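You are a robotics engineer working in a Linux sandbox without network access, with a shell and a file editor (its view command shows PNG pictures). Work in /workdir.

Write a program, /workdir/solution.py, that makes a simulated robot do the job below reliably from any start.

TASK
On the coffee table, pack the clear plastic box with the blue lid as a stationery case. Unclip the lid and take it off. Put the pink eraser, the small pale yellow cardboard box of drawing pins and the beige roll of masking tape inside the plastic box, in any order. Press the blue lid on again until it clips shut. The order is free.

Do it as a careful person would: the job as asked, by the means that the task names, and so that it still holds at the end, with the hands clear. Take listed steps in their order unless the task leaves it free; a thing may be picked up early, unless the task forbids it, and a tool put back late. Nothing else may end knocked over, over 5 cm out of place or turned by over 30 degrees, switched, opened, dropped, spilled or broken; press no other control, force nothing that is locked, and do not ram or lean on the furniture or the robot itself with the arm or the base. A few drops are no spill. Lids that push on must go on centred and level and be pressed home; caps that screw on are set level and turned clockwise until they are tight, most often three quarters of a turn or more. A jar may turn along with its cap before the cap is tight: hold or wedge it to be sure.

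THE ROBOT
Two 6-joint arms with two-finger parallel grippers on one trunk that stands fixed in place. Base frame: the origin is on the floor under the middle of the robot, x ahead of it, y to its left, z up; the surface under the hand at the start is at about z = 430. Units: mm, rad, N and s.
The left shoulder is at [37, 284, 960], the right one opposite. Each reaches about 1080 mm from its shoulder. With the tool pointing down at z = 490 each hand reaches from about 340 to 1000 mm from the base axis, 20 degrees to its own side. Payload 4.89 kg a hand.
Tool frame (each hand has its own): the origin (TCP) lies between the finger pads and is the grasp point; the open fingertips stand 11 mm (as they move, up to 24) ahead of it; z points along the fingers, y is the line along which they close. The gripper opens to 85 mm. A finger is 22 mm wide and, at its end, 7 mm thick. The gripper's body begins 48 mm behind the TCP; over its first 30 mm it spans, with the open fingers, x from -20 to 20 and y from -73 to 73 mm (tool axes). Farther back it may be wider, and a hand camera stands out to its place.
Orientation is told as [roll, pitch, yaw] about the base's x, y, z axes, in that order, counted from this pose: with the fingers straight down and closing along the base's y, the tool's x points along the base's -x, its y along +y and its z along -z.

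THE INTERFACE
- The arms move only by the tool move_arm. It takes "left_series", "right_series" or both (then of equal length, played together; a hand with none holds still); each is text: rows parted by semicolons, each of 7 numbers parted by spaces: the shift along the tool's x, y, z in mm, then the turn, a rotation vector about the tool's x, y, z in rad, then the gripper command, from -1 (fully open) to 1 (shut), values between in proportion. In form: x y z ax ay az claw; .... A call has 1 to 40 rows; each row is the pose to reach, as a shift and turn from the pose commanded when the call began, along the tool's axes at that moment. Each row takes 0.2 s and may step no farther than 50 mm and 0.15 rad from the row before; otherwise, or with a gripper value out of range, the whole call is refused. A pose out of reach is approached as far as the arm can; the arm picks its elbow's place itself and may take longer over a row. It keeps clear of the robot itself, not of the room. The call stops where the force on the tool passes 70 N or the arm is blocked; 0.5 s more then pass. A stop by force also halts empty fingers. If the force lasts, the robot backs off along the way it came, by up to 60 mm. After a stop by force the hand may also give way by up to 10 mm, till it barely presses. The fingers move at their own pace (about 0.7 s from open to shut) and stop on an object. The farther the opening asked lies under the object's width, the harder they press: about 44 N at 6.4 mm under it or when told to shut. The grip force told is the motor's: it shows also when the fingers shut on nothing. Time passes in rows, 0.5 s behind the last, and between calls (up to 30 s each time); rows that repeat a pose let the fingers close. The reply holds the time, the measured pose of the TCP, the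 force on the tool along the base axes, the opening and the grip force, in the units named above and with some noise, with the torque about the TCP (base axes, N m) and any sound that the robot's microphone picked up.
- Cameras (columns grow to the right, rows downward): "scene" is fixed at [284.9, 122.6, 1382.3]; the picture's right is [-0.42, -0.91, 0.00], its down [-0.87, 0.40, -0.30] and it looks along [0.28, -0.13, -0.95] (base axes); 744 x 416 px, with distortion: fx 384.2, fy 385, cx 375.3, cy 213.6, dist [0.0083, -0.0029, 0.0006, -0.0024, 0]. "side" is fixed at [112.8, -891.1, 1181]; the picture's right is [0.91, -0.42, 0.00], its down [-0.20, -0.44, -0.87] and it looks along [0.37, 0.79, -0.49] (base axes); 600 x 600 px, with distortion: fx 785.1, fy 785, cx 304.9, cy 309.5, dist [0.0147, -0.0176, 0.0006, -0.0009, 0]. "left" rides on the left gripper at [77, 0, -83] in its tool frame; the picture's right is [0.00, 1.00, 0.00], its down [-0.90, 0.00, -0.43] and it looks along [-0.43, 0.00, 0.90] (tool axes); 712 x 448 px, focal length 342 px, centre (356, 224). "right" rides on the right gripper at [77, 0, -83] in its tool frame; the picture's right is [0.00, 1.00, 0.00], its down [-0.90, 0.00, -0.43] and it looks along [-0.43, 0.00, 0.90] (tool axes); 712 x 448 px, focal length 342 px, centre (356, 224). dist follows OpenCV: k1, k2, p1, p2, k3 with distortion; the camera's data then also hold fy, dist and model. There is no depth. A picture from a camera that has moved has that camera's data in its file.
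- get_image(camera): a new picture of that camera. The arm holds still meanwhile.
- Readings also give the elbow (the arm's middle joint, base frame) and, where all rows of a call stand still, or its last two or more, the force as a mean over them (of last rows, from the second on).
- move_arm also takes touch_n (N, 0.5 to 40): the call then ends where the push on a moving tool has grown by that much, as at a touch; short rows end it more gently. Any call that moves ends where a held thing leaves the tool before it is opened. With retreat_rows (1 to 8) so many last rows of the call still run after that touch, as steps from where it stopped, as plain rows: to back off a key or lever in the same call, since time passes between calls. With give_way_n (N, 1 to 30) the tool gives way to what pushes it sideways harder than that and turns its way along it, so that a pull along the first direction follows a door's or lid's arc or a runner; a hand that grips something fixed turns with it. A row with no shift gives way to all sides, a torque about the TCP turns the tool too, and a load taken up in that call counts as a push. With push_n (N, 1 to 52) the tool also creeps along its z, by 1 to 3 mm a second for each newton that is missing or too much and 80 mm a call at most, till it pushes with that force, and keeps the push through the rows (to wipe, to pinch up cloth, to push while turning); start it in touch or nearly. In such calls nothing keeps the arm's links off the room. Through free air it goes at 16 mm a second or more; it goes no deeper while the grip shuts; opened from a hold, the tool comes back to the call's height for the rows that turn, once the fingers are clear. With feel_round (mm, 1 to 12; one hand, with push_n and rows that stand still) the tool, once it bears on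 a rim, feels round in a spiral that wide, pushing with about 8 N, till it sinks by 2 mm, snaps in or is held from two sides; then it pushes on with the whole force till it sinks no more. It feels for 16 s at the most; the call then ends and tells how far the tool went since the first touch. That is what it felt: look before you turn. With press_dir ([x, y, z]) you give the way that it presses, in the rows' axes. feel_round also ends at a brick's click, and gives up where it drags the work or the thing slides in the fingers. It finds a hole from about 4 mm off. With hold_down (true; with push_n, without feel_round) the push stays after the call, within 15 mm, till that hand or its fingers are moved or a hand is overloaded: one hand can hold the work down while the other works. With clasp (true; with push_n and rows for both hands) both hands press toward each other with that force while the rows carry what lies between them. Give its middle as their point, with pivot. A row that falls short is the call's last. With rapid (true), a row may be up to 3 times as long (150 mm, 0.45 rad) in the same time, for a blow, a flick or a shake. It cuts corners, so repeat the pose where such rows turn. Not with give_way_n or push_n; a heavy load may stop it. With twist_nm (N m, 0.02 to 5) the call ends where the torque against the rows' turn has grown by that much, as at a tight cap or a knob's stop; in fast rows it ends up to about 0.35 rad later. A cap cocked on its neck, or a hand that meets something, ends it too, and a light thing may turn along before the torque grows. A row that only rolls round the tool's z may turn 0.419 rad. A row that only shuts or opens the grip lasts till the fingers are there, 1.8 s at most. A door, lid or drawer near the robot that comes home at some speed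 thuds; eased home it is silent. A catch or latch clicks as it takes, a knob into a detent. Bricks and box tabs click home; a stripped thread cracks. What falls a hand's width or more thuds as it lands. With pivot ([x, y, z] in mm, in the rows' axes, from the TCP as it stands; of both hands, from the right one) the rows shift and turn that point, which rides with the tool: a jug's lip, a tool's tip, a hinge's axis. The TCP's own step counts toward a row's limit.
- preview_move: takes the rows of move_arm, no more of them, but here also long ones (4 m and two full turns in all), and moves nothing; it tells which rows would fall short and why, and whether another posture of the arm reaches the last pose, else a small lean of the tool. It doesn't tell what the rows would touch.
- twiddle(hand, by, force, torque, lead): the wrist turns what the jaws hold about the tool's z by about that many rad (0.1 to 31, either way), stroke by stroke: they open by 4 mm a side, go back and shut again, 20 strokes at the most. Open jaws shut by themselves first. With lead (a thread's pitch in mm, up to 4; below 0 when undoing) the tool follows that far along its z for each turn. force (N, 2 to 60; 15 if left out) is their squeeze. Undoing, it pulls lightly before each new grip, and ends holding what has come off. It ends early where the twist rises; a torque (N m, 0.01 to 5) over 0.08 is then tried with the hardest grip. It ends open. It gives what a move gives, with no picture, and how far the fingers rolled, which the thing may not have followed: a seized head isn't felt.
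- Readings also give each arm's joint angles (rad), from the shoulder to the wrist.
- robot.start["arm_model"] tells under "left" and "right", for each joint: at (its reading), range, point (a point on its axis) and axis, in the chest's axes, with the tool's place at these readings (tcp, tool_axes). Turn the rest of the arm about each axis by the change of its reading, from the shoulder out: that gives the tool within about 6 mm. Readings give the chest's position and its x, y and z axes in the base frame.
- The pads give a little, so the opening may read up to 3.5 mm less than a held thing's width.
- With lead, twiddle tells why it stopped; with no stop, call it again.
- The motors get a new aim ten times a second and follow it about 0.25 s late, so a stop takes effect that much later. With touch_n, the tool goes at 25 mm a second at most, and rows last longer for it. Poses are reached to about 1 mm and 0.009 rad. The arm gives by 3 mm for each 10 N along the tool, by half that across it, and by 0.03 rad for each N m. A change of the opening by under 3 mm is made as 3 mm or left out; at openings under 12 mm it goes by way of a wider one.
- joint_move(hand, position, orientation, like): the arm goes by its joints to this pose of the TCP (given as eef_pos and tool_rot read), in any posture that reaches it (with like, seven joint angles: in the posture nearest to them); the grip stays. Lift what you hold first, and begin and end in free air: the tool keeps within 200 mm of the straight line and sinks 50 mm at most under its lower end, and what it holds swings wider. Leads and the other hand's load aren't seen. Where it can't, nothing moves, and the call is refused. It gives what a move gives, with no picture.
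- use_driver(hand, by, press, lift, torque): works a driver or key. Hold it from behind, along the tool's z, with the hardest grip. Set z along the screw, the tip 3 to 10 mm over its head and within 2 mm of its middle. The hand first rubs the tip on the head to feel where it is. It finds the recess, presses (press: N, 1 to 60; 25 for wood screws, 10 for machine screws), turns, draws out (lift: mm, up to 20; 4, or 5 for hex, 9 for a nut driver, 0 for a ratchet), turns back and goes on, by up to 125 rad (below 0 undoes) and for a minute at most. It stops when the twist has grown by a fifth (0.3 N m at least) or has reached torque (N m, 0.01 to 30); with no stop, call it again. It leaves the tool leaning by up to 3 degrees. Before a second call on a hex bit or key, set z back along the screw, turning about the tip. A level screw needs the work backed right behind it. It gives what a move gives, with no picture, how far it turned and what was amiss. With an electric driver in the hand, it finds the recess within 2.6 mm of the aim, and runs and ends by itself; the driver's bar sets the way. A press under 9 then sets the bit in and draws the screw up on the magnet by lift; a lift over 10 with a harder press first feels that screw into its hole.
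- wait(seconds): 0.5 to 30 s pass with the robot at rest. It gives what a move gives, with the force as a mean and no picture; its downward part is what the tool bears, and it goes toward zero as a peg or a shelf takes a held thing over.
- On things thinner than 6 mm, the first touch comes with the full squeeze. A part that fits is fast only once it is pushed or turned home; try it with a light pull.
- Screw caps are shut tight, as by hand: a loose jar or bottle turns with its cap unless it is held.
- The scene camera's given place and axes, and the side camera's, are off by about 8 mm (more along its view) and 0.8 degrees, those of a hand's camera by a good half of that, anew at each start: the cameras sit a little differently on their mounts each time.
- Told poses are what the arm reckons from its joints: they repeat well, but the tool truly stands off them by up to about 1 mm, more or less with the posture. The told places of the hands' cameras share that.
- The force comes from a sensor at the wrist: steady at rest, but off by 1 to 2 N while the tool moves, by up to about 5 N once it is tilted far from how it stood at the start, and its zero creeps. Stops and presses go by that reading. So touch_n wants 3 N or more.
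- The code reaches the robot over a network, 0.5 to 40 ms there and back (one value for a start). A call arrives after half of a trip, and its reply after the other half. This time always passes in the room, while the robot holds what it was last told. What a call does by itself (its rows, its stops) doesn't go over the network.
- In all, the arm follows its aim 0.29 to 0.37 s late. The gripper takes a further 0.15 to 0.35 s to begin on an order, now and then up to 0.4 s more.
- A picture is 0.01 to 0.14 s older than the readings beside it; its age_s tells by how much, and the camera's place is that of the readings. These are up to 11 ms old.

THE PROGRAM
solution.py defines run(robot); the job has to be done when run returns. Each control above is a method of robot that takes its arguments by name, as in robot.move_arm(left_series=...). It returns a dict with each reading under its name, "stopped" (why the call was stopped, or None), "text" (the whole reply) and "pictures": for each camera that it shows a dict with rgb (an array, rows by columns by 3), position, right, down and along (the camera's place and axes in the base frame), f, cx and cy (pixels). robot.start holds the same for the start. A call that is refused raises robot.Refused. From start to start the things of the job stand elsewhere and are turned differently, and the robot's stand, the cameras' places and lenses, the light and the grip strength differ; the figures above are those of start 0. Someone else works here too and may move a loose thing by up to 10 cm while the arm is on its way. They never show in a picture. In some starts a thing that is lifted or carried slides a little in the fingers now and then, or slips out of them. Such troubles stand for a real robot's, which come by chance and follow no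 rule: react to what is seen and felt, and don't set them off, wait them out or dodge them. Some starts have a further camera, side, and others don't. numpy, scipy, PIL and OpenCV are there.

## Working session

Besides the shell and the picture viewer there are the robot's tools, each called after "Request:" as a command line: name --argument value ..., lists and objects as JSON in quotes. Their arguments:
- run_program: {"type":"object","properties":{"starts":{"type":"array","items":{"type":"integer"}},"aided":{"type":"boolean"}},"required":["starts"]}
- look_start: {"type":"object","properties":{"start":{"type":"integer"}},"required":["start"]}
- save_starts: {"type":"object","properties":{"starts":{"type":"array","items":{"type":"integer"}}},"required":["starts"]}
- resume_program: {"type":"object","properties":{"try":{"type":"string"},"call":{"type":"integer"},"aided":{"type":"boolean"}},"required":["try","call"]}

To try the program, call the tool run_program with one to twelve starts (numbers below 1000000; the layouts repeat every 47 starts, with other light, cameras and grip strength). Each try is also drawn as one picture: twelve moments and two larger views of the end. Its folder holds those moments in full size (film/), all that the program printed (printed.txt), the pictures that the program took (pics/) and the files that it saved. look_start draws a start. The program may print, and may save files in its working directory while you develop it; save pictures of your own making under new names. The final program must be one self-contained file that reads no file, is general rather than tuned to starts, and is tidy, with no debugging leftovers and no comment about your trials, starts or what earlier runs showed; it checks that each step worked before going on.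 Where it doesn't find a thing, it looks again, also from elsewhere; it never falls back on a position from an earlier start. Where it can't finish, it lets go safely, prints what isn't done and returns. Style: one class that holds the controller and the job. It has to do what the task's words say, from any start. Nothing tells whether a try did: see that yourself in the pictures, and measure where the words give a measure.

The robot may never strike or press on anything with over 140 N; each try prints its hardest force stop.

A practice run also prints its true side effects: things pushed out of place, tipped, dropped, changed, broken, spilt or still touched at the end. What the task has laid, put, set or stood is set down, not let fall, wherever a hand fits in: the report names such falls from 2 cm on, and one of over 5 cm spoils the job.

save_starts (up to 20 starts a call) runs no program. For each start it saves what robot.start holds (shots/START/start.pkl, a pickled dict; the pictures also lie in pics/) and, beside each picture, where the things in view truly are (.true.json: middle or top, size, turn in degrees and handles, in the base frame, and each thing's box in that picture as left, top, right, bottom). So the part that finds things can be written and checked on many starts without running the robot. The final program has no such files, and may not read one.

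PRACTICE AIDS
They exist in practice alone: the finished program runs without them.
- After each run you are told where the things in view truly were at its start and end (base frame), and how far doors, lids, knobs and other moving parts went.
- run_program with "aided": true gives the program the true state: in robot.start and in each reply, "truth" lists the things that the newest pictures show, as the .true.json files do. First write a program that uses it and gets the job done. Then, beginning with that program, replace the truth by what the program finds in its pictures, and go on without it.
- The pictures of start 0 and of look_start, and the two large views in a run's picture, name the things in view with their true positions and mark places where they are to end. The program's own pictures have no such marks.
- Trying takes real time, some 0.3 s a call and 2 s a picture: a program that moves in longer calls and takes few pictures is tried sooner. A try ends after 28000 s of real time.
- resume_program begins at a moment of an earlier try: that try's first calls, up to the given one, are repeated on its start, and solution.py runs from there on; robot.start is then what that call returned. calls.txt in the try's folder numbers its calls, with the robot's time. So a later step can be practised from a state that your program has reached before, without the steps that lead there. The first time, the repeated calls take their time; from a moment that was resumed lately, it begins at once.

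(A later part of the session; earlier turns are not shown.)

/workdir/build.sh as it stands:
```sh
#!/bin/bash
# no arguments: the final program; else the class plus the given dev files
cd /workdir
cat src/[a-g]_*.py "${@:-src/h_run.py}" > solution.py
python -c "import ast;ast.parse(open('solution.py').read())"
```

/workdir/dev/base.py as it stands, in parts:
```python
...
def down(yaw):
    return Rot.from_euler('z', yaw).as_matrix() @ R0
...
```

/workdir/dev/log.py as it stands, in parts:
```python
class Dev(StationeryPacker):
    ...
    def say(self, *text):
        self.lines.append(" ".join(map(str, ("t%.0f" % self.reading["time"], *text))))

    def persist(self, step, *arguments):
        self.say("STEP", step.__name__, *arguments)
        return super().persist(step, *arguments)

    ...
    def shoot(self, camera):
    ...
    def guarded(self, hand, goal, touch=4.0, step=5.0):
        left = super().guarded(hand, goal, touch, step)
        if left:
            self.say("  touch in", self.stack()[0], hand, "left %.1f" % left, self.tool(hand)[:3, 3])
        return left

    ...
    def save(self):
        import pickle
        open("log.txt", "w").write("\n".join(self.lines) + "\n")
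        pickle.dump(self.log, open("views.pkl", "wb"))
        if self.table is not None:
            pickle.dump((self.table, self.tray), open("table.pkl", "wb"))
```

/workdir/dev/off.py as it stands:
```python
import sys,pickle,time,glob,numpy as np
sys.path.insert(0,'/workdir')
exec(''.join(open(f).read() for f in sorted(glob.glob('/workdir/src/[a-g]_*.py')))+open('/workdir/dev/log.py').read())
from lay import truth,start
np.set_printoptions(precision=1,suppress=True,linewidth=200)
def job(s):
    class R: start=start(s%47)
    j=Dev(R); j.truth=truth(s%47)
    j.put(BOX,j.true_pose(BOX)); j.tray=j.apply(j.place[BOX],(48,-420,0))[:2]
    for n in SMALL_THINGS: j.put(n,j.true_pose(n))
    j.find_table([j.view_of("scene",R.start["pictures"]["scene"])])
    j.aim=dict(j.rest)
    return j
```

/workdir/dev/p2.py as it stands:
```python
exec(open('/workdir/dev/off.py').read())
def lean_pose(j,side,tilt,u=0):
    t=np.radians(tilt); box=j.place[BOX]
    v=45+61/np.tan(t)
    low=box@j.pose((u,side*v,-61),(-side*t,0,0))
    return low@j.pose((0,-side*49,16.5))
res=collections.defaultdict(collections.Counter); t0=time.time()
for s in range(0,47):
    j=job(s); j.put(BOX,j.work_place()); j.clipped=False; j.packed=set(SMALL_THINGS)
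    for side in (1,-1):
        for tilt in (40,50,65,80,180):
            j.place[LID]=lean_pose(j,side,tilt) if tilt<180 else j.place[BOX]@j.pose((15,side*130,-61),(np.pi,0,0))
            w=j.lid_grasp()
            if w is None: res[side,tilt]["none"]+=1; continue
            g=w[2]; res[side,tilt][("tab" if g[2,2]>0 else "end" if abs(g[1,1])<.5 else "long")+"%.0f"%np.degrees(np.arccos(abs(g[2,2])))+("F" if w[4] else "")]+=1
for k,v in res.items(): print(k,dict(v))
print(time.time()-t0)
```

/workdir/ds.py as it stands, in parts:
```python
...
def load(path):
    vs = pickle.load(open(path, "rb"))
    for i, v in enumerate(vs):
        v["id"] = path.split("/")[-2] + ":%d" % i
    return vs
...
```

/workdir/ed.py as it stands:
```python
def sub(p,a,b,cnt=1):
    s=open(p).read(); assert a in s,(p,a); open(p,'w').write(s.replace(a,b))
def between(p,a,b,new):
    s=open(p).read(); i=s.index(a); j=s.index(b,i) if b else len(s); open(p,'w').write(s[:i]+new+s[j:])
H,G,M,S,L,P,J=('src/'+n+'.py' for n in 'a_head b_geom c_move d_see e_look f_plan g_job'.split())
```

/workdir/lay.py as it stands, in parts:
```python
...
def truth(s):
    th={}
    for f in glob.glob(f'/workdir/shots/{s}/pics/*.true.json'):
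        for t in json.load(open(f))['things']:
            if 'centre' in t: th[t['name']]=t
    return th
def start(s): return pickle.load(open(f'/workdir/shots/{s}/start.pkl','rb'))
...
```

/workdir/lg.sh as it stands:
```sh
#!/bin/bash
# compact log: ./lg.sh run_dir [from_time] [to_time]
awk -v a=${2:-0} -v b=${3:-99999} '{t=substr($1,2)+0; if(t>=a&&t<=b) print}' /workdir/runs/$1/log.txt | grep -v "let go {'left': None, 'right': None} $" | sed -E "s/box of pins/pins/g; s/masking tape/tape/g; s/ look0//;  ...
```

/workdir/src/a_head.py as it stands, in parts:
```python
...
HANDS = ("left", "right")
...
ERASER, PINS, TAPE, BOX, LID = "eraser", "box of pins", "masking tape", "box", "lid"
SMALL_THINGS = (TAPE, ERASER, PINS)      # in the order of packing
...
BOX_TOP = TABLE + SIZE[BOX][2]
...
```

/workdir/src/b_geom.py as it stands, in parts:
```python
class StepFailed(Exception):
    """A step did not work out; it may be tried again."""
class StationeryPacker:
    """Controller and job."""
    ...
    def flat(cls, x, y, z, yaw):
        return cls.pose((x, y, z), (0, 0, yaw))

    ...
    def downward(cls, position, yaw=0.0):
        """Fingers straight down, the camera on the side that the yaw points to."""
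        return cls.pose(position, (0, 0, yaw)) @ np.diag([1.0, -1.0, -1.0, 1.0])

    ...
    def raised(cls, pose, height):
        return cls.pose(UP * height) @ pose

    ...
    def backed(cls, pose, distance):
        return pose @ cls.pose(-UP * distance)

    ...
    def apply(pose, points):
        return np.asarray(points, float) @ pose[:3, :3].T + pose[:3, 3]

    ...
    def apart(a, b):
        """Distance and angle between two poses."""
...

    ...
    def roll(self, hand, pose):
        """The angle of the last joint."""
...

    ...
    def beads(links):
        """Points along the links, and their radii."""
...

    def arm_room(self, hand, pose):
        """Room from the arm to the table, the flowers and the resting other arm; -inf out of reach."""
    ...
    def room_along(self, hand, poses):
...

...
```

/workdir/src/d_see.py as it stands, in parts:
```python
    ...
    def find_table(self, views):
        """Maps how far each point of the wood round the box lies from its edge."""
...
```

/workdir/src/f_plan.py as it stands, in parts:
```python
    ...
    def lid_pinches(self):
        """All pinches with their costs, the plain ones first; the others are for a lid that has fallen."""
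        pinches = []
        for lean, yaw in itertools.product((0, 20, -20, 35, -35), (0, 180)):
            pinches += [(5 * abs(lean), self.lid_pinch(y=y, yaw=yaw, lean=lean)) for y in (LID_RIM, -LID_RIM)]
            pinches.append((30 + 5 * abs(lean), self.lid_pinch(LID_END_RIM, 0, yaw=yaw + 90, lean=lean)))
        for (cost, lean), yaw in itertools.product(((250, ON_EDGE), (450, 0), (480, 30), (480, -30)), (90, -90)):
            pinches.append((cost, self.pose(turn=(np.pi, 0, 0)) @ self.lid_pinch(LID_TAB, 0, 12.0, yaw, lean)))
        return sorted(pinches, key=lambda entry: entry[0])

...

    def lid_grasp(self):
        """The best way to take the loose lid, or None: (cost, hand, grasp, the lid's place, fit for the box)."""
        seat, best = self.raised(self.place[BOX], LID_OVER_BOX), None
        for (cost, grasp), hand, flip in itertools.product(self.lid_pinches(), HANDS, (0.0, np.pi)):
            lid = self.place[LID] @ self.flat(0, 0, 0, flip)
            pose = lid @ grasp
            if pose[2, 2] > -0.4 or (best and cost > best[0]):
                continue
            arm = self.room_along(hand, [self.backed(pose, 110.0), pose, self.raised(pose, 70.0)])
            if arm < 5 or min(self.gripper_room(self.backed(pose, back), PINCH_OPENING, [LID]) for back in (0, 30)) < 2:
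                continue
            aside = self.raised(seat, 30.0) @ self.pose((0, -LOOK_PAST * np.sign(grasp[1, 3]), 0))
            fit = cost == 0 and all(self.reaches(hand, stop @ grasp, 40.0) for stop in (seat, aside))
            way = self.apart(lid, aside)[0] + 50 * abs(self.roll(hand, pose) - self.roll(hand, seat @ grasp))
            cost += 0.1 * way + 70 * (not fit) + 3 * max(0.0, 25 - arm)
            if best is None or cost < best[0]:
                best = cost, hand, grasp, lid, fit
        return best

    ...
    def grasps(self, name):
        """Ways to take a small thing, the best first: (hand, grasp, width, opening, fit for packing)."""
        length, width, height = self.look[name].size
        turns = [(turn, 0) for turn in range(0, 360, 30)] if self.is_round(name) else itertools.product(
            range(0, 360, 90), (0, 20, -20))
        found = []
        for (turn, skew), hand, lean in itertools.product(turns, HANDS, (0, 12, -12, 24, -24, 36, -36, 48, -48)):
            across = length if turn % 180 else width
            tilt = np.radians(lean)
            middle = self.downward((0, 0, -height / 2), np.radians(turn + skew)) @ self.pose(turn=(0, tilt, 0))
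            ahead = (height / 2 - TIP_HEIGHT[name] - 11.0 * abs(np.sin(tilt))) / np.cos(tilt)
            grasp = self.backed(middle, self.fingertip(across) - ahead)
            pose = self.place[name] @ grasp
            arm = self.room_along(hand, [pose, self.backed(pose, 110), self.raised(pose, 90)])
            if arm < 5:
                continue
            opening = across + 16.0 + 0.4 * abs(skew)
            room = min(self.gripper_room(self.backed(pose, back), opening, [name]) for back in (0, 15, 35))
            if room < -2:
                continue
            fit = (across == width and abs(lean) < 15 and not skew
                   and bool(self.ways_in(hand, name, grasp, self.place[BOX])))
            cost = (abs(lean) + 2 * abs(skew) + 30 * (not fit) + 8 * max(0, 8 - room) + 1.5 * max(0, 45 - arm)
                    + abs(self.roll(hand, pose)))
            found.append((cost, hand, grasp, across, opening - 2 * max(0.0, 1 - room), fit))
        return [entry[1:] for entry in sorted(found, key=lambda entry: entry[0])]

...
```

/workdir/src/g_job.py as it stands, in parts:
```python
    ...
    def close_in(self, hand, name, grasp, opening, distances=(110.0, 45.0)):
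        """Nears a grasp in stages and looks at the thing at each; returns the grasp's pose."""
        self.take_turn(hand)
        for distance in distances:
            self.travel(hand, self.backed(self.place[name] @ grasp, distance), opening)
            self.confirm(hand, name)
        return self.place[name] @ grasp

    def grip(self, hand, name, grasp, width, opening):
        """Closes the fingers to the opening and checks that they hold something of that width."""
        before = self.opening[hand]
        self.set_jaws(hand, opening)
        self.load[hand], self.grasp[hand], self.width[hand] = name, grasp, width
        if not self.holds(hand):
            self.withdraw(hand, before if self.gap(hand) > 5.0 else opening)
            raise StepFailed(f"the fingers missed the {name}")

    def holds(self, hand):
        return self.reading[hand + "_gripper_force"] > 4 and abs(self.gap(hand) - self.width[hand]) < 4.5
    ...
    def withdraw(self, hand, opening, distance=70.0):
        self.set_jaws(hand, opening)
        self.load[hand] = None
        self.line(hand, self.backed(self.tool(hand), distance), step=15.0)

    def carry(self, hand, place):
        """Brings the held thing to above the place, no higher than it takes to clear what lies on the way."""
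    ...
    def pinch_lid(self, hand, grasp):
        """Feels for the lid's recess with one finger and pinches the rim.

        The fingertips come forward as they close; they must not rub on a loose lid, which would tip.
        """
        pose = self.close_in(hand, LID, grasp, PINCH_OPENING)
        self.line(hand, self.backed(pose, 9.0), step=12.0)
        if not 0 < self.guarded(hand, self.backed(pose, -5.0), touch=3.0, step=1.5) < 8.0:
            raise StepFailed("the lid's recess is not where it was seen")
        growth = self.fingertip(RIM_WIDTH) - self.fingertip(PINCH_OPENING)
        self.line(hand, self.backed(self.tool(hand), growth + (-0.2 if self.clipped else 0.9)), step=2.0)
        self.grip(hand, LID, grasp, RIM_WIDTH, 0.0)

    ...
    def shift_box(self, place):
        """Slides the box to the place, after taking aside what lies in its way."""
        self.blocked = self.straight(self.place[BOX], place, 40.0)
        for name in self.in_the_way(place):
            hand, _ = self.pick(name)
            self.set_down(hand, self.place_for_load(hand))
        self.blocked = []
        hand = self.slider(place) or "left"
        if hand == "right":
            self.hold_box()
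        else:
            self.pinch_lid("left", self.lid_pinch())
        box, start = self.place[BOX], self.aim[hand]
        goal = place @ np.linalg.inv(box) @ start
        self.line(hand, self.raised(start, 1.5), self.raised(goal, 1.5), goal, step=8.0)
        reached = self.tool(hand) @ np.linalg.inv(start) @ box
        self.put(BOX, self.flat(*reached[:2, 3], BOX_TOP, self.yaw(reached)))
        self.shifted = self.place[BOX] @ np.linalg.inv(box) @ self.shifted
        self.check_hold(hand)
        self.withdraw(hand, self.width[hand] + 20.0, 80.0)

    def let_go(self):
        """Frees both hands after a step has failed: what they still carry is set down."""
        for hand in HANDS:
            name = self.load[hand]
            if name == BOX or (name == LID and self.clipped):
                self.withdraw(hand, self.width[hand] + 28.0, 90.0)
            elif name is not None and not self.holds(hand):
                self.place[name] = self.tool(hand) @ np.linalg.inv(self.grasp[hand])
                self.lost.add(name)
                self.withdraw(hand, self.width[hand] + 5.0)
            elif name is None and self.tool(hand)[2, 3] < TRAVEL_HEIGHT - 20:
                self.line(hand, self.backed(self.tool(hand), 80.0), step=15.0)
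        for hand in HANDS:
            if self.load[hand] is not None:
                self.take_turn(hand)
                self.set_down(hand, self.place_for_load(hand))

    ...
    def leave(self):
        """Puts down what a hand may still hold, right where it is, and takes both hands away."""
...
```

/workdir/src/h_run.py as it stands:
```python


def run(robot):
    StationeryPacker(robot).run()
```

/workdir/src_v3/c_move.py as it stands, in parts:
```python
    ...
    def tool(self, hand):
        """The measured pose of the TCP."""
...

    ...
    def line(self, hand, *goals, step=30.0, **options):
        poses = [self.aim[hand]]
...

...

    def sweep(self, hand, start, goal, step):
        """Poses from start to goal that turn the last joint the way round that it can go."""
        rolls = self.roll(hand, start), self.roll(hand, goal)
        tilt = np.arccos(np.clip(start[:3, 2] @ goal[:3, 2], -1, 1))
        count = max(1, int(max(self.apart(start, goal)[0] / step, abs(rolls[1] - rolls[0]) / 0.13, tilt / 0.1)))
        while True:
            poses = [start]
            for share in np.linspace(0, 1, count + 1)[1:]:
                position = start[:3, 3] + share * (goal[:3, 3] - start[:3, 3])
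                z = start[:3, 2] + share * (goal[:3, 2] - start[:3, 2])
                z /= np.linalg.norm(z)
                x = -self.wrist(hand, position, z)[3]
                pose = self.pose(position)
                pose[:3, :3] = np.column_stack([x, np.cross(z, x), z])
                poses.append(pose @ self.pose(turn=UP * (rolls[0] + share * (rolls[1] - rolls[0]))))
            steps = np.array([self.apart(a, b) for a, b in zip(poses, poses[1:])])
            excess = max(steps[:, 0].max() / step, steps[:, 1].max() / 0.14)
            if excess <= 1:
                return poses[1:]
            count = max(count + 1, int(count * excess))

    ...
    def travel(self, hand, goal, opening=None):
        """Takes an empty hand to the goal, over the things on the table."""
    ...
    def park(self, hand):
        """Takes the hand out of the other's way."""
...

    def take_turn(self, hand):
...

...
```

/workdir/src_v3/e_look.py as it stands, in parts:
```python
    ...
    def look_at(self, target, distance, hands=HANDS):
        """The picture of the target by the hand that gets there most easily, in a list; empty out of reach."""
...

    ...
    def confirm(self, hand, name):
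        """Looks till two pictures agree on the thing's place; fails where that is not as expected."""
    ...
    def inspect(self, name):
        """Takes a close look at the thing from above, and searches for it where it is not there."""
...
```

```bash
cd /workdir && cat > /tmp/x.py <<'E'
from ed import *
sub(P,'''            arm = self.room_along(hand, [self.backed(pose, 110.0), pose, self.raised(pose, 70.0)])
''','''            arm = self.room_along(hand, [self.raised(self.backed(pose, back), up) for back in (0, 45) for up in (0, 70)])
''')
sub(J,'''        for distance in distances:
            self.travel(hand, self.backed(self.place[name] @ grasp, distance), opening)
            self.confirm(hand, name)
''','''        for distance in distances:
            stage = self.backed(self.place[name] @ grasp, distance)
            if distance == distances[-1] or self.arm_room(hand, stage) > 5:
                self.travel(hand, stage, opening)
                self.confirm(hand, name)
''')
sub(J,'''        self.load[hand] = None
        self.line(hand, self.backed(self.tool(hand), distance), step=15.0)
''','''        self.load[hand] = None
        self.back_off(hand, distance)
''')
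sub(J,"                self.line(hand, self.backed(self.tool(hand), 80.0), step=15.0)\n","                self.back_off(hand, 80.0)\n")
sub(M,'''    def sweep(''','''    def back_off(self, hand, distance):
        """Draws the hand back along its fingers; beyond the first 45 mm only where the arm has room."""
        goal = self.backed(self.tool(hand), distance)
        self.line(hand, goal if self.arm_room(hand, goal) > 0 else self.backed(self.tool(hand), 45.0), step=15.0)

    def sweep(''')
E
python /tmp/x.py; python dev/p2.py
```

```text
(1, 40) {'long0F': 47}
(1, 50) {'long0F': 47}
(1, 65) {'long0F': 46, 'end0': 1}
(1, 80) {'end20': 47}
(1, 180) {'tab60': 47}
(-1, 40) {'long20': 43, 'end20': 4}
(-1, 50) {'long20': 38, 'long35': 5, 'end20': 3, 'end35': 1}
(-1, 65) {'end35': 46, 'none': 1}
(-1, 80) {'none': 47}
(-1, 180) {'tab0': 47}
22.044262409210205
```

```bash
cd /workdir && sed -i 's/itertools.product((0, 20, -20, 35, -35), (0, 180))/itertools.product((0, 20, -20, 35, -35, 55, -55), (0, 180))/' src/f_plan.py && python dev/p2.py | tail -5 && cat >> dev/log.py <<'E'

    def take_loose_lid(self):
        w = self.lid_grasp()
        if w:
            g = w[2]
            self.say("lid grasp", w[1], ("tab" if g[2, 2] > 0 else "end" if abs(g[1, 1]) < .5 else "long"), "lean %.0f" % np.degrees(np.arccos(abs(g[2, 2]))), "fit", w[4], "cost %.0f" % w[0])
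        return super().take_loose_lid()
E
cat > dev/x2.py <<'E'


def run(robot):
    """Practice: lets the lid go over the box's rim on purpose and has the program put it right."""
    j = Dev(robot)
    def state():
        j.park("left"); j.park("right"); j.shoot("scene")
        t, b = j.truth["lid"], j.truth["food box"]
        return "lid tilt %d at %s z%s; box %s y%d t%d" % (t["tilt"], j.apply(np.linalg.inv(box), t["centre"])[:2].round(), t["foot_top_z"], j.apply(np.linalg.inv(box), b["centre"])[:2].round(), b["yaw"], b["tilt"])
    try:
        j.persist(j.survey); j.persist(j.take_lid_off)
        box = j.place[BOX].copy()
        pick = int(robot.start["left_eef_pos"][0] * 10) % 2
        for du, v, yaw, up in [((0, -55, 0, 0), (10, 75, 0.1, 0), (0, -82, 0, 0), (0, -68, -0.15, 0)), ((0, -72, 0, 0), (0, 85, 0, 0), (15, -62, 0.2, 0), (0, -88, 0, 0))][pick]:
            j.persist(j.inspect, BOX)
            hand = j.persist(j.fetch_lid)
            j.carry(hand, j.place[BOX] @ j.flat(du, v, 7, yaw))
            j.withdraw(hand, 45.0)
            j.lost.add(LID); j.place[LID] = j.place[BOX] @ j.flat(du, v, 7, yaw)
            j.say("DROPPED", v); t0 = j.reading["time"]
            print("drop", v, "->", state())
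            j.persist(j.take_lid_off)
            print("   after %.0f s" % (j.reading["time"] - t0), state())
    except StepFailed as e:
        print("FAILED", e)
    finally:
        j.save()
E
./build.sh dev/log.py dev/x2.py; python dev/mock.py 0 9 2>&1 | tail
```

```text
(-1, 50) {'long20': 38, 'long35': 5, 'end20': 3, 'end35': 1}
(-1, 65) {'end35': 46, 'end55': 1}
(-1, 80) {'end55': 46, 'none': 1}
(-1, 180) {'tab0': 47}
22.25593137741089
0 t210 pictures 41 clipped True {'masking tape': array([-14.,   0., -39.]), 'eraser': array([ 45.,  -0., -46.]), 'box of pins': array([ 15.,  -0., -37.])} box moved 0
9 t311 pictures 59 clipped True {'masking tape': array([-131.,  -11.,  -39.]), 'eraser': array([-72., -11., -46.]), 'box of pins': array([-102.,  -11.,  -37.])} box moved 0
```

Request:
run_program --starts '[1,2,12,33]' --aided true

```text
start 1: the program ran to its end; ended at 564 s after 329 calls; force stops 0; side effects: none; picture: runs/026_start1/film.png
truly, at the start (base frame, mm): food box middle [662.0, -40.0, 460.0], turned -180.0 degrees; pink eraser middle [578.0, 50.0, 435.0], turned -42.0 degrees; drawing pin box middle [459.0, -113.0, 440.0], turned -7.0 degrees; masking tape roll middle [809.0, 115.0, 439.0], turned 156.0 degrees; tied bunch of tulips middle [690.0, -430.0, 678.0], turned 180.0 degrees; lid middle [662.0, -40.0, 489.0], turned -180.0 degrees; glass jar with ribbon middle [690.0, -430.0, 521.0], turned 155.0 degrees; frosted candle glass middle [605.0, -410.0, 472.0], turned -180.0 degrees
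truly, at the end (base frame, mm): food box middle [661.0, -33.0, 460.0], turned 177.0 degrees; pink eraser middle [578.0, 51.0, 435.0], turned -40.0 degrees; food box top [661.0, -33.0, 434.0], turned 177.0 degrees; drawing pin box middle [459.0, -113.0, 440.0], turned -7.0 degrees; masking tape roll middle [809.0, 115.0, 439.0], turned 156.0 degrees; tied bunch of tulips middle [690.0, -430.0, 678.0], turned 180.0 degrees; frosted candle glass middle [605.0, -410.0, 472.0], turned -180.0 degrees; glass jar with ribbon middle [690.0, -430.0, 521.0], turned 155.0 degrees; round silver tray middle [710.0, -460.0, 441.0], turned 180.0 degrees
truly, parts that move: hearth-side table leaf turns from 0 (shut) to 90 (open) degrees: -0 at the start, -0 to -0 on the way, -0 at the end; sofa-side table leaf turns from 0 (shut) to 90 (open) degrees: -0 at the start, -0 to -0 on the way, -0 at the end
drop -55 -> lid tilt 0 at [ 15. 165.] z[440.0, 457.0]; box [-0.  1.] y180 t0
   after 72 s lid tilt 0 at [ 16. 165.] z[440.0, 457.0]; box [-0.  2.] y180 t0
drop 75 -> lid tilt 0 at [ 16. 165.] z[440.0, 457.0]; box [-0.  2.] y180 t0
   after 64 s lid tilt 0 at [ 15. 168.] z[440.0, 457.0]; box [-0. -0.] y180 t0
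drop -82 -> lid tilt 0 at [ 15. 168.] z[440.0, 457.0]; box [-0.  1.] y179 t0
   after 72 s lid tilt 0 at [ 16. 166.] z[440.0, 457.0]; box [-1.  7.] y178 t0
drop -68 -> lid tilt 0 at [ 16. 166.] z[440.0, 457.0]; box [-1.  7.] y177 t0
   after 70 s lid tilt 0 at [ 19. 158.] z[440.0, 457.0]; box [-1.  8.] y177 t0

start 2: the program ran to its end; ended at 560 s after 352 calls; force stops 0; side effects: none; picture: runs/026_start2/film.png
truly, at the start (base frame, mm): food box middle [622.0, -85.0, 460.0], turned -135.0 degrees; pink eraser middle [723.0, -165.0, 435.0], turned 127.0 degrees; drawing pin box middle [458.0, -90.0, 440.0], turned -7.0 degrees; masking tape roll middle [569.0, 257.0, 439.0], turned -30.0 degrees; tied bunch of tulips middle [918.0, -341.0, 678.0], turned -135.0 degrees; frosted candle glass middle [844.0, -387.0, 472.0], turned -135.0 degrees; glass jar with ribbon middle [918.0, -341.0, 521.0], turned -160.0 degrees; lid middle [622.0, -85.0, 489.0], turned -135.0 degrees; round silver tray middle [953.0, -348.0, 441.0], turned -135.0 degrees
truly, at the end (base frame, mm): food box middle [624.0, -85.0, 460.0], turned -134.0 degrees; pink eraser middle [725.0, -165.0, 435.0], turned 129.0 degrees; food box top [624.0, -85.0, 434.0], turned -134.0 degrees; drawing pin box middle [458.0, -90.0, 440.0], turned -7.0 degrees; masking tape roll middle [569.0, 257.0, 439.0], turned -30.0 degrees; lid middle [679.0, -122.0, 472.0], turned -128.0 degrees; hearth-side table leaf middle [629.0, -319.0, 298.0], turned to -0.0 degrees (shut 0.0, open 90.0); frosted candle glass middle [844.0, -387.0, 472.0], turned -135.0 degrees; glass jar with ribbon middle [918.0, -341.0, 521.0], turned -160.0 degrees; round silver tray middle [953.0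, -348.0, 441.0], turned -135.0 degrees; tied bunch of tulips middle [918.0, -341.0, 678.0], turned -135.0 degrees; marble coaster middle [1031.0, -305.0, 462.0], turned -103.0 degrees; marble coaster middle [1031.0, -305.0, 454.0], turned -107.0 degrees; marble coaster middle [1031.0, -305.0, 446.0], turned -111.0 degrees; marble coaster middle [1031.0, -305.0, 438.0], turned -115.0 degrees
truly, parts that move: hearth-side table leaf turns from 0 (shut) to 90 (open) degrees: -0 at the start, -0 to -0 on the way, -0 at the end
drop -72 -> lid tilt 0 at [ 90. 151.] z[440.0, 457.0]; box [ 1. -0.] y-135 t0
   after 73 s lid tilt 0 at [ 90. 151.] z[440.0, 457.0]; box [2. 0.] y-135 t0
drop 85 -> lid tilt 0 at [ 90. 151.] z[440.0, 457.0]; box [2. 0.] y-135 t0
   after 68 s lid tilt 0 at [ 91. 151.] z[440.0, 457.0]; box [ 1. -2.] y-135 t0
drop -62 -> lid tilt 0 at [ 91. 151.] z[440.0, 457.0]; box [ 1. -2.] y-135 t0
Trying again: the lid's recess is not where it was seen.
Trying again: the lid's recess is not where it was seen.
Trying again: the lid's recess is not where it was seen.
Trying again: the lid's recess is not where it was seen.
Trying again: the lid's recess is not where it was seen.
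Trying again: the lid's recess is not where it was seen.
Trying again: the lid's recess is not where it was seen.
Trying again: the lid's recess is not where it was seen.
FAILED the lid's recess is not where it was seen

start 12: the program ran to its end; ended at 587 s after 354 calls; force stops 0; side effects: none; picture: runs/026_start12/film.png
truly, at the start (base frame, mm): food box middle [588.0, 136.0, 460.0], turned -135.0 degrees; pink eraser middle [696.0, 59.0, 435.0], turned 21.0 degrees; drawing pin box middle [498.0, 31.0, 440.0], turned -136.0 degrees; masking tape roll middle [474.0, 304.0, 439.0], turned -135.0 degrees; lid middle [588.0, 136.0, 489.0], turned -135.0 degrees; tied bunch of tulips middle [884.0, -120.0, 678.0], turned -135.0 degrees; frosted candle glass middle [810.0, -166.0, 472.0], turned -135.0 degrees; glass jar with ribbon middle [884.0, -120.0, 521.0], turned -160.0 degrees
truly, at the end (base frame, mm): food box middle [600.0, 138.0, 460.0], turned -138.0 degrees; pink eraser middle [696.0, 59.0, 435.0], turned 22.0 degrees; food box top [600.0, 138.0, 434.0], turned -138.0 degrees; drawing pin box middle [498.0, 31.0, 440.0], turned -136.0 degrees; masking tape roll middle [474.0, 304.0, 439.0], turned -135.0 degrees; lid middle [423.0, 141.0, 448.0], turned -134.0 degrees
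truly, parts that move: hearth-side table leaf turns from 0 (shut) to 90 (open) degrees: -0 at the start, -0 to -0 on the way, -0 at the end; sofa-side table leaf turns from 0 (shut) to 90 (open) degrees: -0 at the start, -0 to -0 on the way, -0 at the end
drop -72 -> lid tilt 0 at [-121.  136.] z[440.0, 457.0]; box [-0.  0.] y-135 t0
   after 68 s lid tilt 0 at [-119.  134.] z[440.0, 457.0]; box [-0.  0.] y-135 t0
drop 85 -> lid tilt 41 at [-14.  76.] z[430.0, 507.0]; box [-0.  0.] y-135 t0
   after 72 s lid tilt 0 at [-121.  136.] z[440.0, 457.0]; box [-0. -1.] y-135 t0
drop -62 -> lid tilt 0 at [-121.  136.] z[440.0, 457.0]; box [-1. -1.] y-135 t0
   after 74 s lid tilt 0 at [-120.  134.] z[440.0, 457.0]; box [-1.  1.] y-134 t0
drop -88 -> lid tilt 0 at [-120.  134.] z[440.0, 457.0]; box [-1.  2.] y-134 t0
   after 77 s lid tilt 0 at [-124.  136.] z[440.0, 457.0]; box [-2.  9.] y-138 t0

start 33: the program ran to its end; ended at 382 s after 247 calls; force stops 0; side effects: none; picture: runs/026_start33/film.png
truly, at the start (base frame, mm): food box middle [808.0, -13.0, 460.0], turned -135.0 degrees; pink eraser middle [888.0, -206.0, 435.0], turned -132.0 degrees; drawing pin box middle [639.0, 233.0, 440.0], turned -75.0 degrees; masking tape roll middle [539.0, 75.0, 439.0], turned -119.0 degrees; lid middle [808.0, -13.0, 489.0], turned -135.0 degrees; hearth-side table leaf middle [629.0, -248.0, 298.0], turned to -0.0 degrees (shut 0.0, open 90.0); tied bunch of tulips middle [1103.0, -269.0, 678.0], turned -135.0 degrees
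truly, at the end (base frame, mm): food box middle [808.0, -13.0, 460.0], turned -135.0 degrees; pink eraser middle [888.0, -206.0, 435.0], turned -132.0 degrees; food box top [808.0, -13.0, 434.0], turned -135.0 degrees; drawing pin box middle [639.0, 233.0, 440.0], turned -75.0 degrees; masking tape roll middle [539.0, 75.0, 439.0], turned -119.0 degrees; lid middle [853.0, -62.0, 471.0], turned -137.0 degrees; frosted candle glass middle [1029.0, -315.0, 472.0], turned -135.0 degrees; glass jar with ribbon middle [1103.0, -269.0, 521.0], turned -160.0 degrees; hearth-side table leaf middle [629.0, -248.0, 298.0], turned to -0.0 degrees (shut 0.0, open 90.0); round silver tray middle [1138.0, -276.0, 441.0], turned -135.0 degrees; sofa-side table leaf middle [1043.0, 166.0, 298.0], turned to -0.0 degrees (shut 0.0, open 90.0); tied bunch of tulips middle [1103.0, -269.0, 678.0], turned -135.0 degrees; marble coaster middle [1216.0, -233.0, 462.0], turned -103.0 degrees; marble coaster middle [1216.0, -233.0, 454.0], turned -107.0 degrees; marble coaster middle [1216.0, -233.0, 446.0], turned -111.0 degrees; marble coaster middle [1216.0, -233.0, 438.0], turned -115.0 degrees
truly, parts that move: hearth-side table leaf turns from 0 (shut) to 90 (open) degrees: -0 at the start, -0 to -0 on the way, -0 at the end; sofa-side table leaf turns from 0 (shut) to 90 (open) degrees: -0 at the start, -0 to -0 on the way, -0 at the end
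drop -55 -> lid tilt 0 at [ 15. 150.] z[440.0, 457.0]; box [-1. -0.] y-135 t0
Trying again: the lid's recess is not where it was seen.
Trying again: the lid's recess is not where it was seen.
Trying again: the lid's recess is not where it was seen.
Trying again: the lid's recess is not where it was seen.
Trying again: the lid's recess is not where it was seen.
Trying again: the lid's recess is not where it was seen.
Trying again: the lid's recess is not where it was seen.
Trying again: the lid's recess is not where it was seen.
FAILED the lid's recess is not where it was seen
```

```bash
cd /workdir && for s in 1 2 12 33; do echo == $s; ./lg.sh 026_start$s | awk '/DROPPED/{p=1} p' | grep -E "DROPPED|examined|lid grasp|touch in pinch|in hand|let go" | grep -v "in hand.*by 0.0" | sed -E "s/'centre': //; s/'foot_top_z.*//" | head -24; done; ./lg.sh 026_start33 | tail -12
```

```text
== 1
t180 DROPPED -55
t216 examined True v27 [671.6 -115.3 476.9] tilt 44.8 {[671.0, -108.0, 470.0], 'yaw': -175.0, 'tilt': 45, 
t216 lid grasp left end lean 20 fit False cost 239
t230 touch in pinch_lid left left 2.9 [592.3 -130. 496.5]
t263 lid grasp right long lean 0 fit True cost 11
t277 touch in pinch_lid right left 4.4 [678.1 80.9 476.1]
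t286 DROPPED 75
t318 examined True v39 [670.2 31.9 477.6] tilt 45.0 {[670.0, 26.0, 471.0], 'yaw': 176.0, 'tilt': 46, 
t318 lid grasp left long lean 0 fit True cost 8
t331 touch in pinch_lid left left 2.2 [670. 14.6 519.7]
t360 lid grasp right long lean 0 fit True cost 11
t370 touch in pinch_lid right left 4.3 [676.3 84.4 476.3]
t381 DROPPED -82
t413 examined True v52 [665.9 -132.3 457.4] tilt 2.0 {[665.0, -132.0, 448.0], 'yaw': 177.0, 'tilt': 0, 
t413 lid grasp left long lean 0 fit True cost 21
t432 touch in pinch_lid left left 3.0 [663.9 -175.1 475.4]
t464 lid grasp right long lean 0 fit True cost 10
t478 touch in pinch_lid right left 4.5 [676.7 83.6 476.2]
t489 DROPPED -68
t525 examined True v65 [644.2 -118.6 474.6] tilt 39.8 {[645.0, -112.0, 468.0], 'yaw': 172.0, 'tilt': 41, 
t525 lid grasp left end lean 0 fit False cost 130
t538 touch in pinch_lid left left 3.0 [565.1 -118.9 488.5]
== 2
t163 DROPPED -72
t200 examined True v27 [679.1 -133.3 477.7] tilt 45.5 {[675.0, -128.0, 471.0], 'yaw': -131.0, 'tilt': 45, 
t200 lid grasp right end lean 20 fit False cost 232
t214 touch in pinch_lid right left 1.9 [635.6 -198.7 496.2]
t245 lid grasp left long lean 0 fit True cost 13
t262 touch in pinch_lid left left 4.0 [609.5 54.8 476. ]
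t272 DROPPED 85
t308 examined True v39 [569.4 -27.1 476.6] tilt 43.4 {[575.0, -30.0, 470.0], 'yaw': -138.0, 'tilt': 44, 
t308 lid grasp left long lean 0 fit True cost 6
t320 touch in pinch_lid left left 2.5 [583.7 -40.1 518.2]
t348 lid grasp left long lean 0 fit True cost 14
t365 touch in pinch_lid left left 4.1 [609.4 54. 476.1]
t375 DROPPED -62
t411 examined True v52 [683.7 -127.3 479. ] tilt 48.7 {[679.0, -122.0, 472.0], 'yaw': -129.0, 'tilt': 48, 
t411 lid grasp right long lean 35 fit False cost 253
t431 let go {'left': None, 'right': None} the lid's recess is not where it was seen
t437 lid grasp right long lean 35 fit False cost 253
t450 let go {'left': None, 'right': None} the lid's recess is not where it was seen
t456 lid grasp right long lean 35 fit False cost 253
t468 let go {'left': None, 'right': None} the lid's recess is not where it was seen
t474 lid grasp right long lean 35 fit False cost 253
t487 let go {'left': None, 'right': None} the lid's recess is not where it was seen
t493 lid grasp right long lean 35 fit False cost 253
t505 let go {'left': None, 'right': None} the lid's recess is not where it was seen
== 12
t191 DROPPED -72
t221 examined True v30 [658.1 65.6 482.1] tilt 34.0 {[654.0, 69.0, 476.0], 'yaw': -129.0, 'tilt': 34, 
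t221 lid grasp left long lean 20 fit False cost 177
t238 touch in pinch_lid left left 5.1 [632.2 71.2 522.8]
t269 lid grasp left long lean 0 fit True cost 15
t282 touch in pinch_lid left left 3.6 [459. 114. 475.6]
t291 DROPPED 85
t322 examined True v43 [538. 181.3 474.4] tilt 40.6 {[543.0, 177.0, 468.0], 'yaw': -129.0, 'tilt': 41, 
t322 lid grasp left long lean 0 fit True cost 6
t344 touch in pinch_lid left left 3.9 [554.4 168.7 516.6]
t373 lid grasp left long lean 0 fit True cost 15
t385 touch in pinch_lid left left 3.5 [455.5 114.3 475.4]
t396 DROPPED -62
t429 examined True v56 [675.3 96.9 481.9] tilt 35.9 {[671.0, 100.0, 476.0], 'yaw': -129.0, 'tilt': 36, 
t429 lid grasp left long lean 20 fit False cost 177
t448 touch in pinch_lid left left 4.2 [663.5 118.7 524.3]
t480 lid grasp left long lean 0 fit True cost 15
t493 touch in pinch_lid left left 3.8 [457.7 110.7 475.5]
t504 DROPPED -88
t538 examined True v68 [675.9 76. 456.9] tilt 1.5 {[676.0, 75.0, 448.0], 'yaw': -138.0, 'tilt': 0, 
t538 lid grasp left long lean 0 fit True cost 20
t560 touch in pinch_lid left left 3.7 [706.1 44.1 475.5]
== 33
t195 DROPPED -55
t232 examined True v31 [857.5 -67.1 478.1] tilt 46.3 {[853.0, -62.0, 471.0], 'yaw': -137.0, 'tilt': 45, 
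t232 lid grasp right long lean 20 fit False cost 177
t254 let go {'left': None, 'right': None} the lid's recess is not where it was seen
t259 lid grasp right long lean 20 fit False cost 177
t272 let go {'left': None, 'right': None} the lid's recess is not where it was seen
t278 lid grasp right long lean 20 fit False cost 177
t290 let go {'left': None, 'right': None} the lid's recess is not where it was seen
t296 lid grasp right long lean 20 fit False cost 177
t308 let go {'left': None, 'right': None} the lid's recess is not where it was seen
t314 lid grasp right long lean 20 fit False cost 177
t327 let go {'left': None, 'right': None} the lid's recess is not where it was seen
t332 lid grasp right long lean 20 fit False cost 177
t345 let go {'left': None, 'right': None} the lid's recess is not where it was seen
t351 lid grasp right long lean 20 fit False cost 177
t364 let go {'left': None, 'right': None} the lid's recess is not where it was seen
t369 lid grasp right long lean 20 fit False cost 177
t345 let go {'left': None, 'right': None} the lid's recess is not where it was seen
t351 spot lid v55 inspect [0.85] [857.9 -66.5 478.1] err [-0.5 6.7 -32.9] y1 TILT 45
t351 lid grasp right long lean 20 fit False cost 177
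t356 spot lid v56 confirm [0.9] [858.2 -70. 478.1] err [1.7 9.4 -32.9] y0 TILT 45
t357 spot lid v57 confirm [0.91] [858.2 -69.9 478.1] err [1.6 9.3 -32.9] y0 TILT 45
t359 spot lid v58 confirm [0.81] [858.4 -68.9 478.1] err [0.8 8.7 -32.9] y1 TILT 45
t364 let go {'left': None, 'right': None} the lid's recess is not where it was seen
t369 spot lid v59 inspect [0.86] [858. -66.8 478.1] err [-0.4 6.9 -32.9] y1 TILT 45
t369 lid grasp right long lean 20 fit False cost 177
t374 spot lid v60 confirm [0.91] [858.4 -69.8 478.1] err [1.4 9.4 -32.9] y0 TILT 45
t375 spot lid v61 confirm [0.91] [858.4 -69.8 478.1] err [1.4 9.4 -32.9] y0 TILT 45
t378 spot lid v62 confirm [0.82] [858.5 -69.2 478.1] err [0.9 9. -32.9] y1 TILT 45
```

```bash
cd /workdir && cat > /tmp/x.py <<'E'
from ed import *
sub(J,"if not 0 < self.guarded(hand, self.backed(pose, -5.0), touch=3.0, step=1.5) < 8.0:","if not 0 < self.guarded(hand, self.backed(pose, -11.0), touch=3.0, step=1.5) < 14.0:")
sub(J,'''        self.take_turn(hand)
        for distance in distances:''','''        self.take_turn(hand)
        self.tried.append(self.place[name] @ grasp)
        for distance in distances:''')
sub(J,'''            raise StepFailed(f"the fingers missed the {name}")
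''','''            raise StepFailed(f"the fingers missed the {name}")
        self.tried = []
''')
sub(G,"        self.blocked = []\n","        self.blocked = []\n        self.tried = []\n")
sub(P,'''    def lid_grasp(self):''','''    def times_tried(self, pose):
        """How often a grasp like this one has come to nothing since the last one that held."""
        return sum(distance < 12 and angle < 0.15 for distance, angle in (self.apart(pose, old) for old in self.tried))

    def lid_grasp(self):''')
sub(P,"+ 3 * max(0.0, 25 - arm)","+ 3 * max(0.0, 25 - arm) + 60 * self.times_tried(pose)")
sub(P,"+ abs(self.roll(hand, pose)))\n","+ 15 * self.times_tried(pose) + abs(self.roll(hand, pose)))\n")
E
python /tmp/x.py; tail -3 runs/023_start0/calls.txt; python - <<'E'
import pickle,numpy as np
m=pickle.load(open('/workdir/dev/mounts.pkl','rb'))['023_start0']
open('/workdir/dev/x3.py','w').write('''

def run(robot):
    """Practice: goes on from a state in which the lid lies upside down."""
    j = Dev(robot)
    j.mount = {h: np.array(m) for h, m in %s.items()}
    j.clipped, j.calibrated, j.packed = False, True, set(SMALL_THINGS)
    try:
        j.place[BOX] = j.flat(644, -63, BOX_TOP, np.pi / 4); j.tray = np.array([975.0, -326.0])
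        j.lost = {LID}
        for h in HANDS: j.park(h)
        views = [j.shoot("scene")] + j.look_at(j.place[BOX][:3, 3], 400.0) + j.look_at(j.apply(j.place[BOX], (0, 200, -60)), 400.0)
        j.find_table(views)
        j.inspect(BOX)
        j.persist(j.shut_box)
        j.leave()
    except StepFailed as e:
        print("FAILED", e)
    finally:
        j.save()
''' % {h:np.round(v,4).tolist() for h,v in m.items()})
E
./build.sh dev/log.py dev/x3.py; grep -n "get_image" runs/023_start0/calls.txt | sed -n 39,42p
```

```text
149 236.4 s get_image
150 241.3 s move_arm
151 242.4 s move_arm
145:145 234.2 s get_image
147:147 235.3 s get_image
149:149 236.4 s get_image
```

Request:
resume_program --try "023_start0" --call 151 --aided true

```text
start 0: the program ran to its end; ended at 440 s after 121 calls; force stops 0; side effects: none; picture: runs/027_start0/film.png
truly, at the start (base frame, mm): food box middle [644.0, -63.0, 460.0], turned -135.0 degrees; pink eraser middle [790.0, -119.0, 435.0], turned 116.0 degrees; drawing pin box middle [564.0, 16.0, 440.0], turned -146.0 degrees; masking tape roll middle [477.0, 157.0, 439.0], turned -19.0 degrees; tied bunch of tulips middle [940.0, -319.0, 678.0], turned -135.0 degrees; frosted candle glass middle [866.0, -365.0, 472.0], turned -135.0 degrees; glass jar with ribbon middle [940.0, -319.0, 521.0], turned -160.0 degrees; lid middle [644.0, -63.0, 489.0], turned -135.0 degrees; hearth-side leaf support middle [734.0, -214.0, 395.0], slid to 0.0 (shut 0.0, open 150.0); round silver tray middle [975.0, -326.0, 441.0], turned -135.0 degrees; hearth-side table leaf middle [629.0, -319.0, 298.0], turned to -0.0 degrees (shut 0.0, open 90.0); marble coaster middle [1053.0, -283.0, 462.0], turned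 -103.0 degrees
truly, at the end (base frame, mm): food box middle [641.0, -65.0, 460.0], turned -135.0 degrees; pink eraser middle [676.0, -31.0, 439.0], turned 135.0 degrees; food box top [641.0, -65.0, 434.0], turned -135.0 degrees; drawing pin box middle [652.0, -55.0, 444.0], turned 135.0 degrees; masking tape roll middle [609.0, -95.0, 443.0], turned -53.0 degrees; lid middle [500.0, 69.0, 448.0], turned -139.0 degrees
truly, parts that move: hearth-side leaf support slides from 0 (shut) to 150 (open) mm: 0 at the start, 0 to 0 on the way, 0 at the end; hearth-side table leaf turns from 0 (shut) to 90 (open) degrees: -0 at the start, -0 to -0 on the way, -0 at the end
Trying again: the right arm was stopped on its way.
Trying again: the right arm was stopped on its way.
Trying again: the right arm was stopped on its way.
Trying again: the right arm was stopped on its way.
Trying again: the right arm was stopped on its way.
Trying again: the right arm was stopped on its way.
Trying again: the right arm was stopped on its way.
Trying again: the right arm was stopped on its way.
FAILED the right arm was stopped on its way
```

```bash
cd /workdir && ./lg.sh 027_start0 | grep -v "spot" | sed -E "s/'centre': //; s/'foot_top_z.*//" | head -40
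```

```text
t254 STEP shut_box
t286 examined True v8 [793.3 -79. 428.8] tilt 179.2 {[794.0, -79.0, 438.0], 'yaw': -109.0, 'tilt': 180, 
t286 lid grasp left tab lean 0 fit False cost 548
t302 grip left lid gap 3.4 39.3
t302 set down lid [-30. 150.]
t308 lid in hand v11 changed by 1.1 0.055 [515.9 21.2 469.9] [515.0, 22.0, 478.0] [467.0, 488.0] 179
t320 lid grasp right tab lean 60 fit False cost 341
t337 grip right lid gap 3.4 39.2
t337 set down lid [0. 150.]
t340 stopped in row 6 (right hand): the held thing left the tool
t340 let go {'left': None, 'right': 'lid'} the right arm was stopped on its way
t340 set down lid [0. 150.]
t350 lid in hand v15 changed by 0.0 0.000 [536.5 41.2 526.8] [510.0, 18.0, 438.0] [430.0, 447.0] 180
t390 examined True v20 [509.3 18.3 428.8] tilt 179.3 {[510.0, 18.0, 438.0], 'yaw': -138.0, 'tilt': 180, 
t390 lid grasp right tab lean 60 fit False cost 341
t410 grip right lid gap 3.4 38.8
t410 set down lid [0. 150.]
t420 lid in hand v23 changed by 1.5 0.061 [537.7 40.7 527. ] [530.0, 47.0, 522.0] [475.0, 569.0] 61
t430 right hand out of reach, approached as far as the arm can: row 2 (row 2: the arm would meet the robot's body; short by 31.0 mm and 0.0 rad)
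t430 let go {'left': None, 'right': None} the right arm was stopped on its way
t431 right hand out of reach, approached as far as the arm can: row 1 (row 1: the arm would meet the robot's body; short by 13.0 mm and 0.0 rad)
t432 right hand out of reach, approached as far as the arm can: row 1 (row 1: the arm would meet the robot's body; short by 31.0 mm and 0.0 rad)
t432 let go {'left': None, 'right': None} the right arm was stopped on its way
t432 right hand out of reach, approached as far as the arm can: row 1 (row 1: the arm would meet the robot's body; short by 13.0 mm and 0.0 rad)
t433 right hand out of reach, approached as far as the arm can: row 1 (row 1: the arm would meet the robot's body; short by 31.0 mm and 0.0 rad)
t433 let go {'left': None, 'right': None} the right arm was stopped on its way
t434 right hand out of reach, approached as far as the arm can: row 1 (row 1: the arm would meet the robot's body; short by 13.0 mm and 0.0 rad)
t435 right hand out of reach, approached as far as the arm can: row 1 (row 1: the arm would meet the robot's body; short by 31.0 mm and 0.0 rad)
t435 let go {'left': None, 'right': None} the right arm was stopped on its way
t436 right hand out of reach, approached as far as the arm can: row 1 (row 1: the arm would meet the robot's body; short by 13.0 mm and 0.0 rad)
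t437 right hand out of reach, approached as far as the arm can: row 1 (row 1: the arm would meet the robot's body; short by 31.0 mm and 0.0 rad)
t437 let go {'left': None, 'right': None} the right arm was stopped on its way
t438 right hand out of reach, approached as far as the arm can: row 1 (row 1: the arm would meet the robot's body; short by 13.0 mm and 0.0 rad)
t439 right hand out of reach, approached as far as the arm can: row 1 (row 1: the arm would meet the robot's body; short by 31.0 mm and 0.0 rad)
t439 let go {'left': None, 'right': None} the right arm was stopped on its way
t439 right hand out of reach, approached as far as the arm can: row 1 (row 1: the arm would meet the robot's body; short by 13.0 mm and 0.0 rad)
t440 right hand out of reach, approached as far as the arm can: row 1 (row 1: the arm would meet the robot's body; short by 31.0 mm and 0.0 rad)
```

View /workdir/runs/027_start0/film.png

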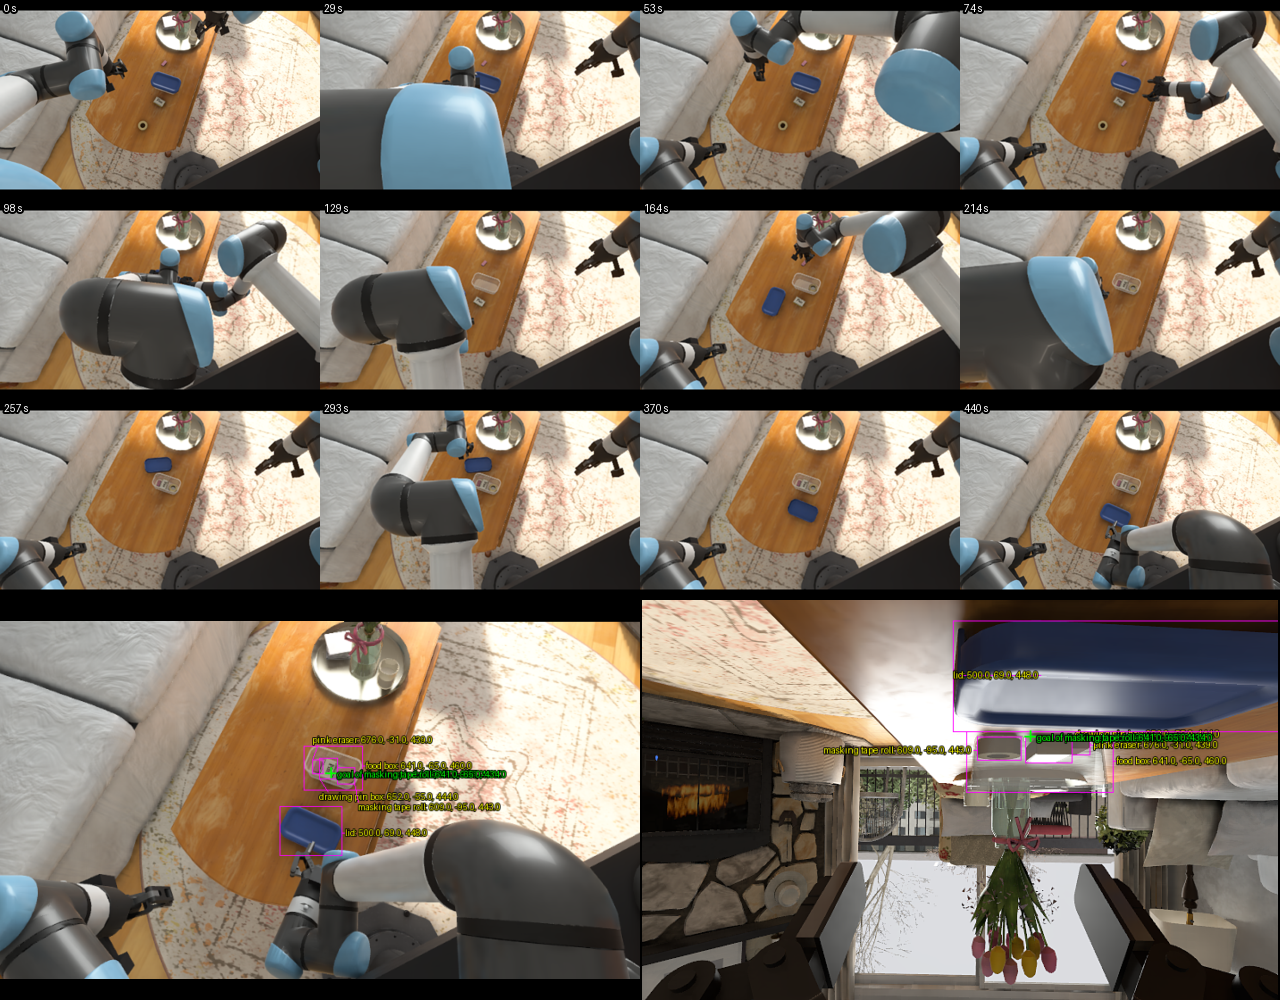

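```bash
cd /workdir && cat > dev/x4.py <<'E'


def run(robot):
    import pickle
    j = StationeryPacker(robot); rng = np.random.default_rng(1); out = []
    j.travel("left", j.downward((450, 500, 700), np.pi)); j.travel("right", j.downward((450, -500, 700), np.pi))
    for h in HANDS:
        s = 1 if h == "right" else -1
        if h == "right": j.travel("left", j.downward((300, 750, 750), np.pi)); j.travel("right", j.downward((550, -300, 650), np.pi))
        else: j.travel("right", j.downward((300, -750, 750), np.pi)); j.travel("left", j.downward((550, 300, 650), np.pi))
        n = 0
        while n < 260:
            a, t = rng.uniform(0, 2 * np.pi), rng.choice([0, 0.5, 1.0])
            pose = j.pose((rng.uniform(280, 620), s * rng.uniform(-350, 450), rng.uniform(460, 760)), (t * np.cos(a), t * np.sin(a), 0)) @ j.downward((0, 0, 0), np.pi)
            links = j.links(h, pose)
            if links is None or abs(j.roll(h, pose)) > 2.2: continue
            p, r = j.beads(links)
            if (p[:, 0] - r).min() > 260: continue
            step = np.linalg.inv(j.aim[h]) @ pose
            row = " ".join("%.4f" % v for v in (*step[:3, 3], *Rotation.from_matrix(step[:3, :3]).as_rotvec(), -1))
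            out.append((h, pose, robot.preview_move(**{h + "_series": row})["text"])); n += 1
    pickle.dump(out, open("prev.pkl", "wb"))
E
./build.sh dev/x4.py
```

```text
(no output)
```

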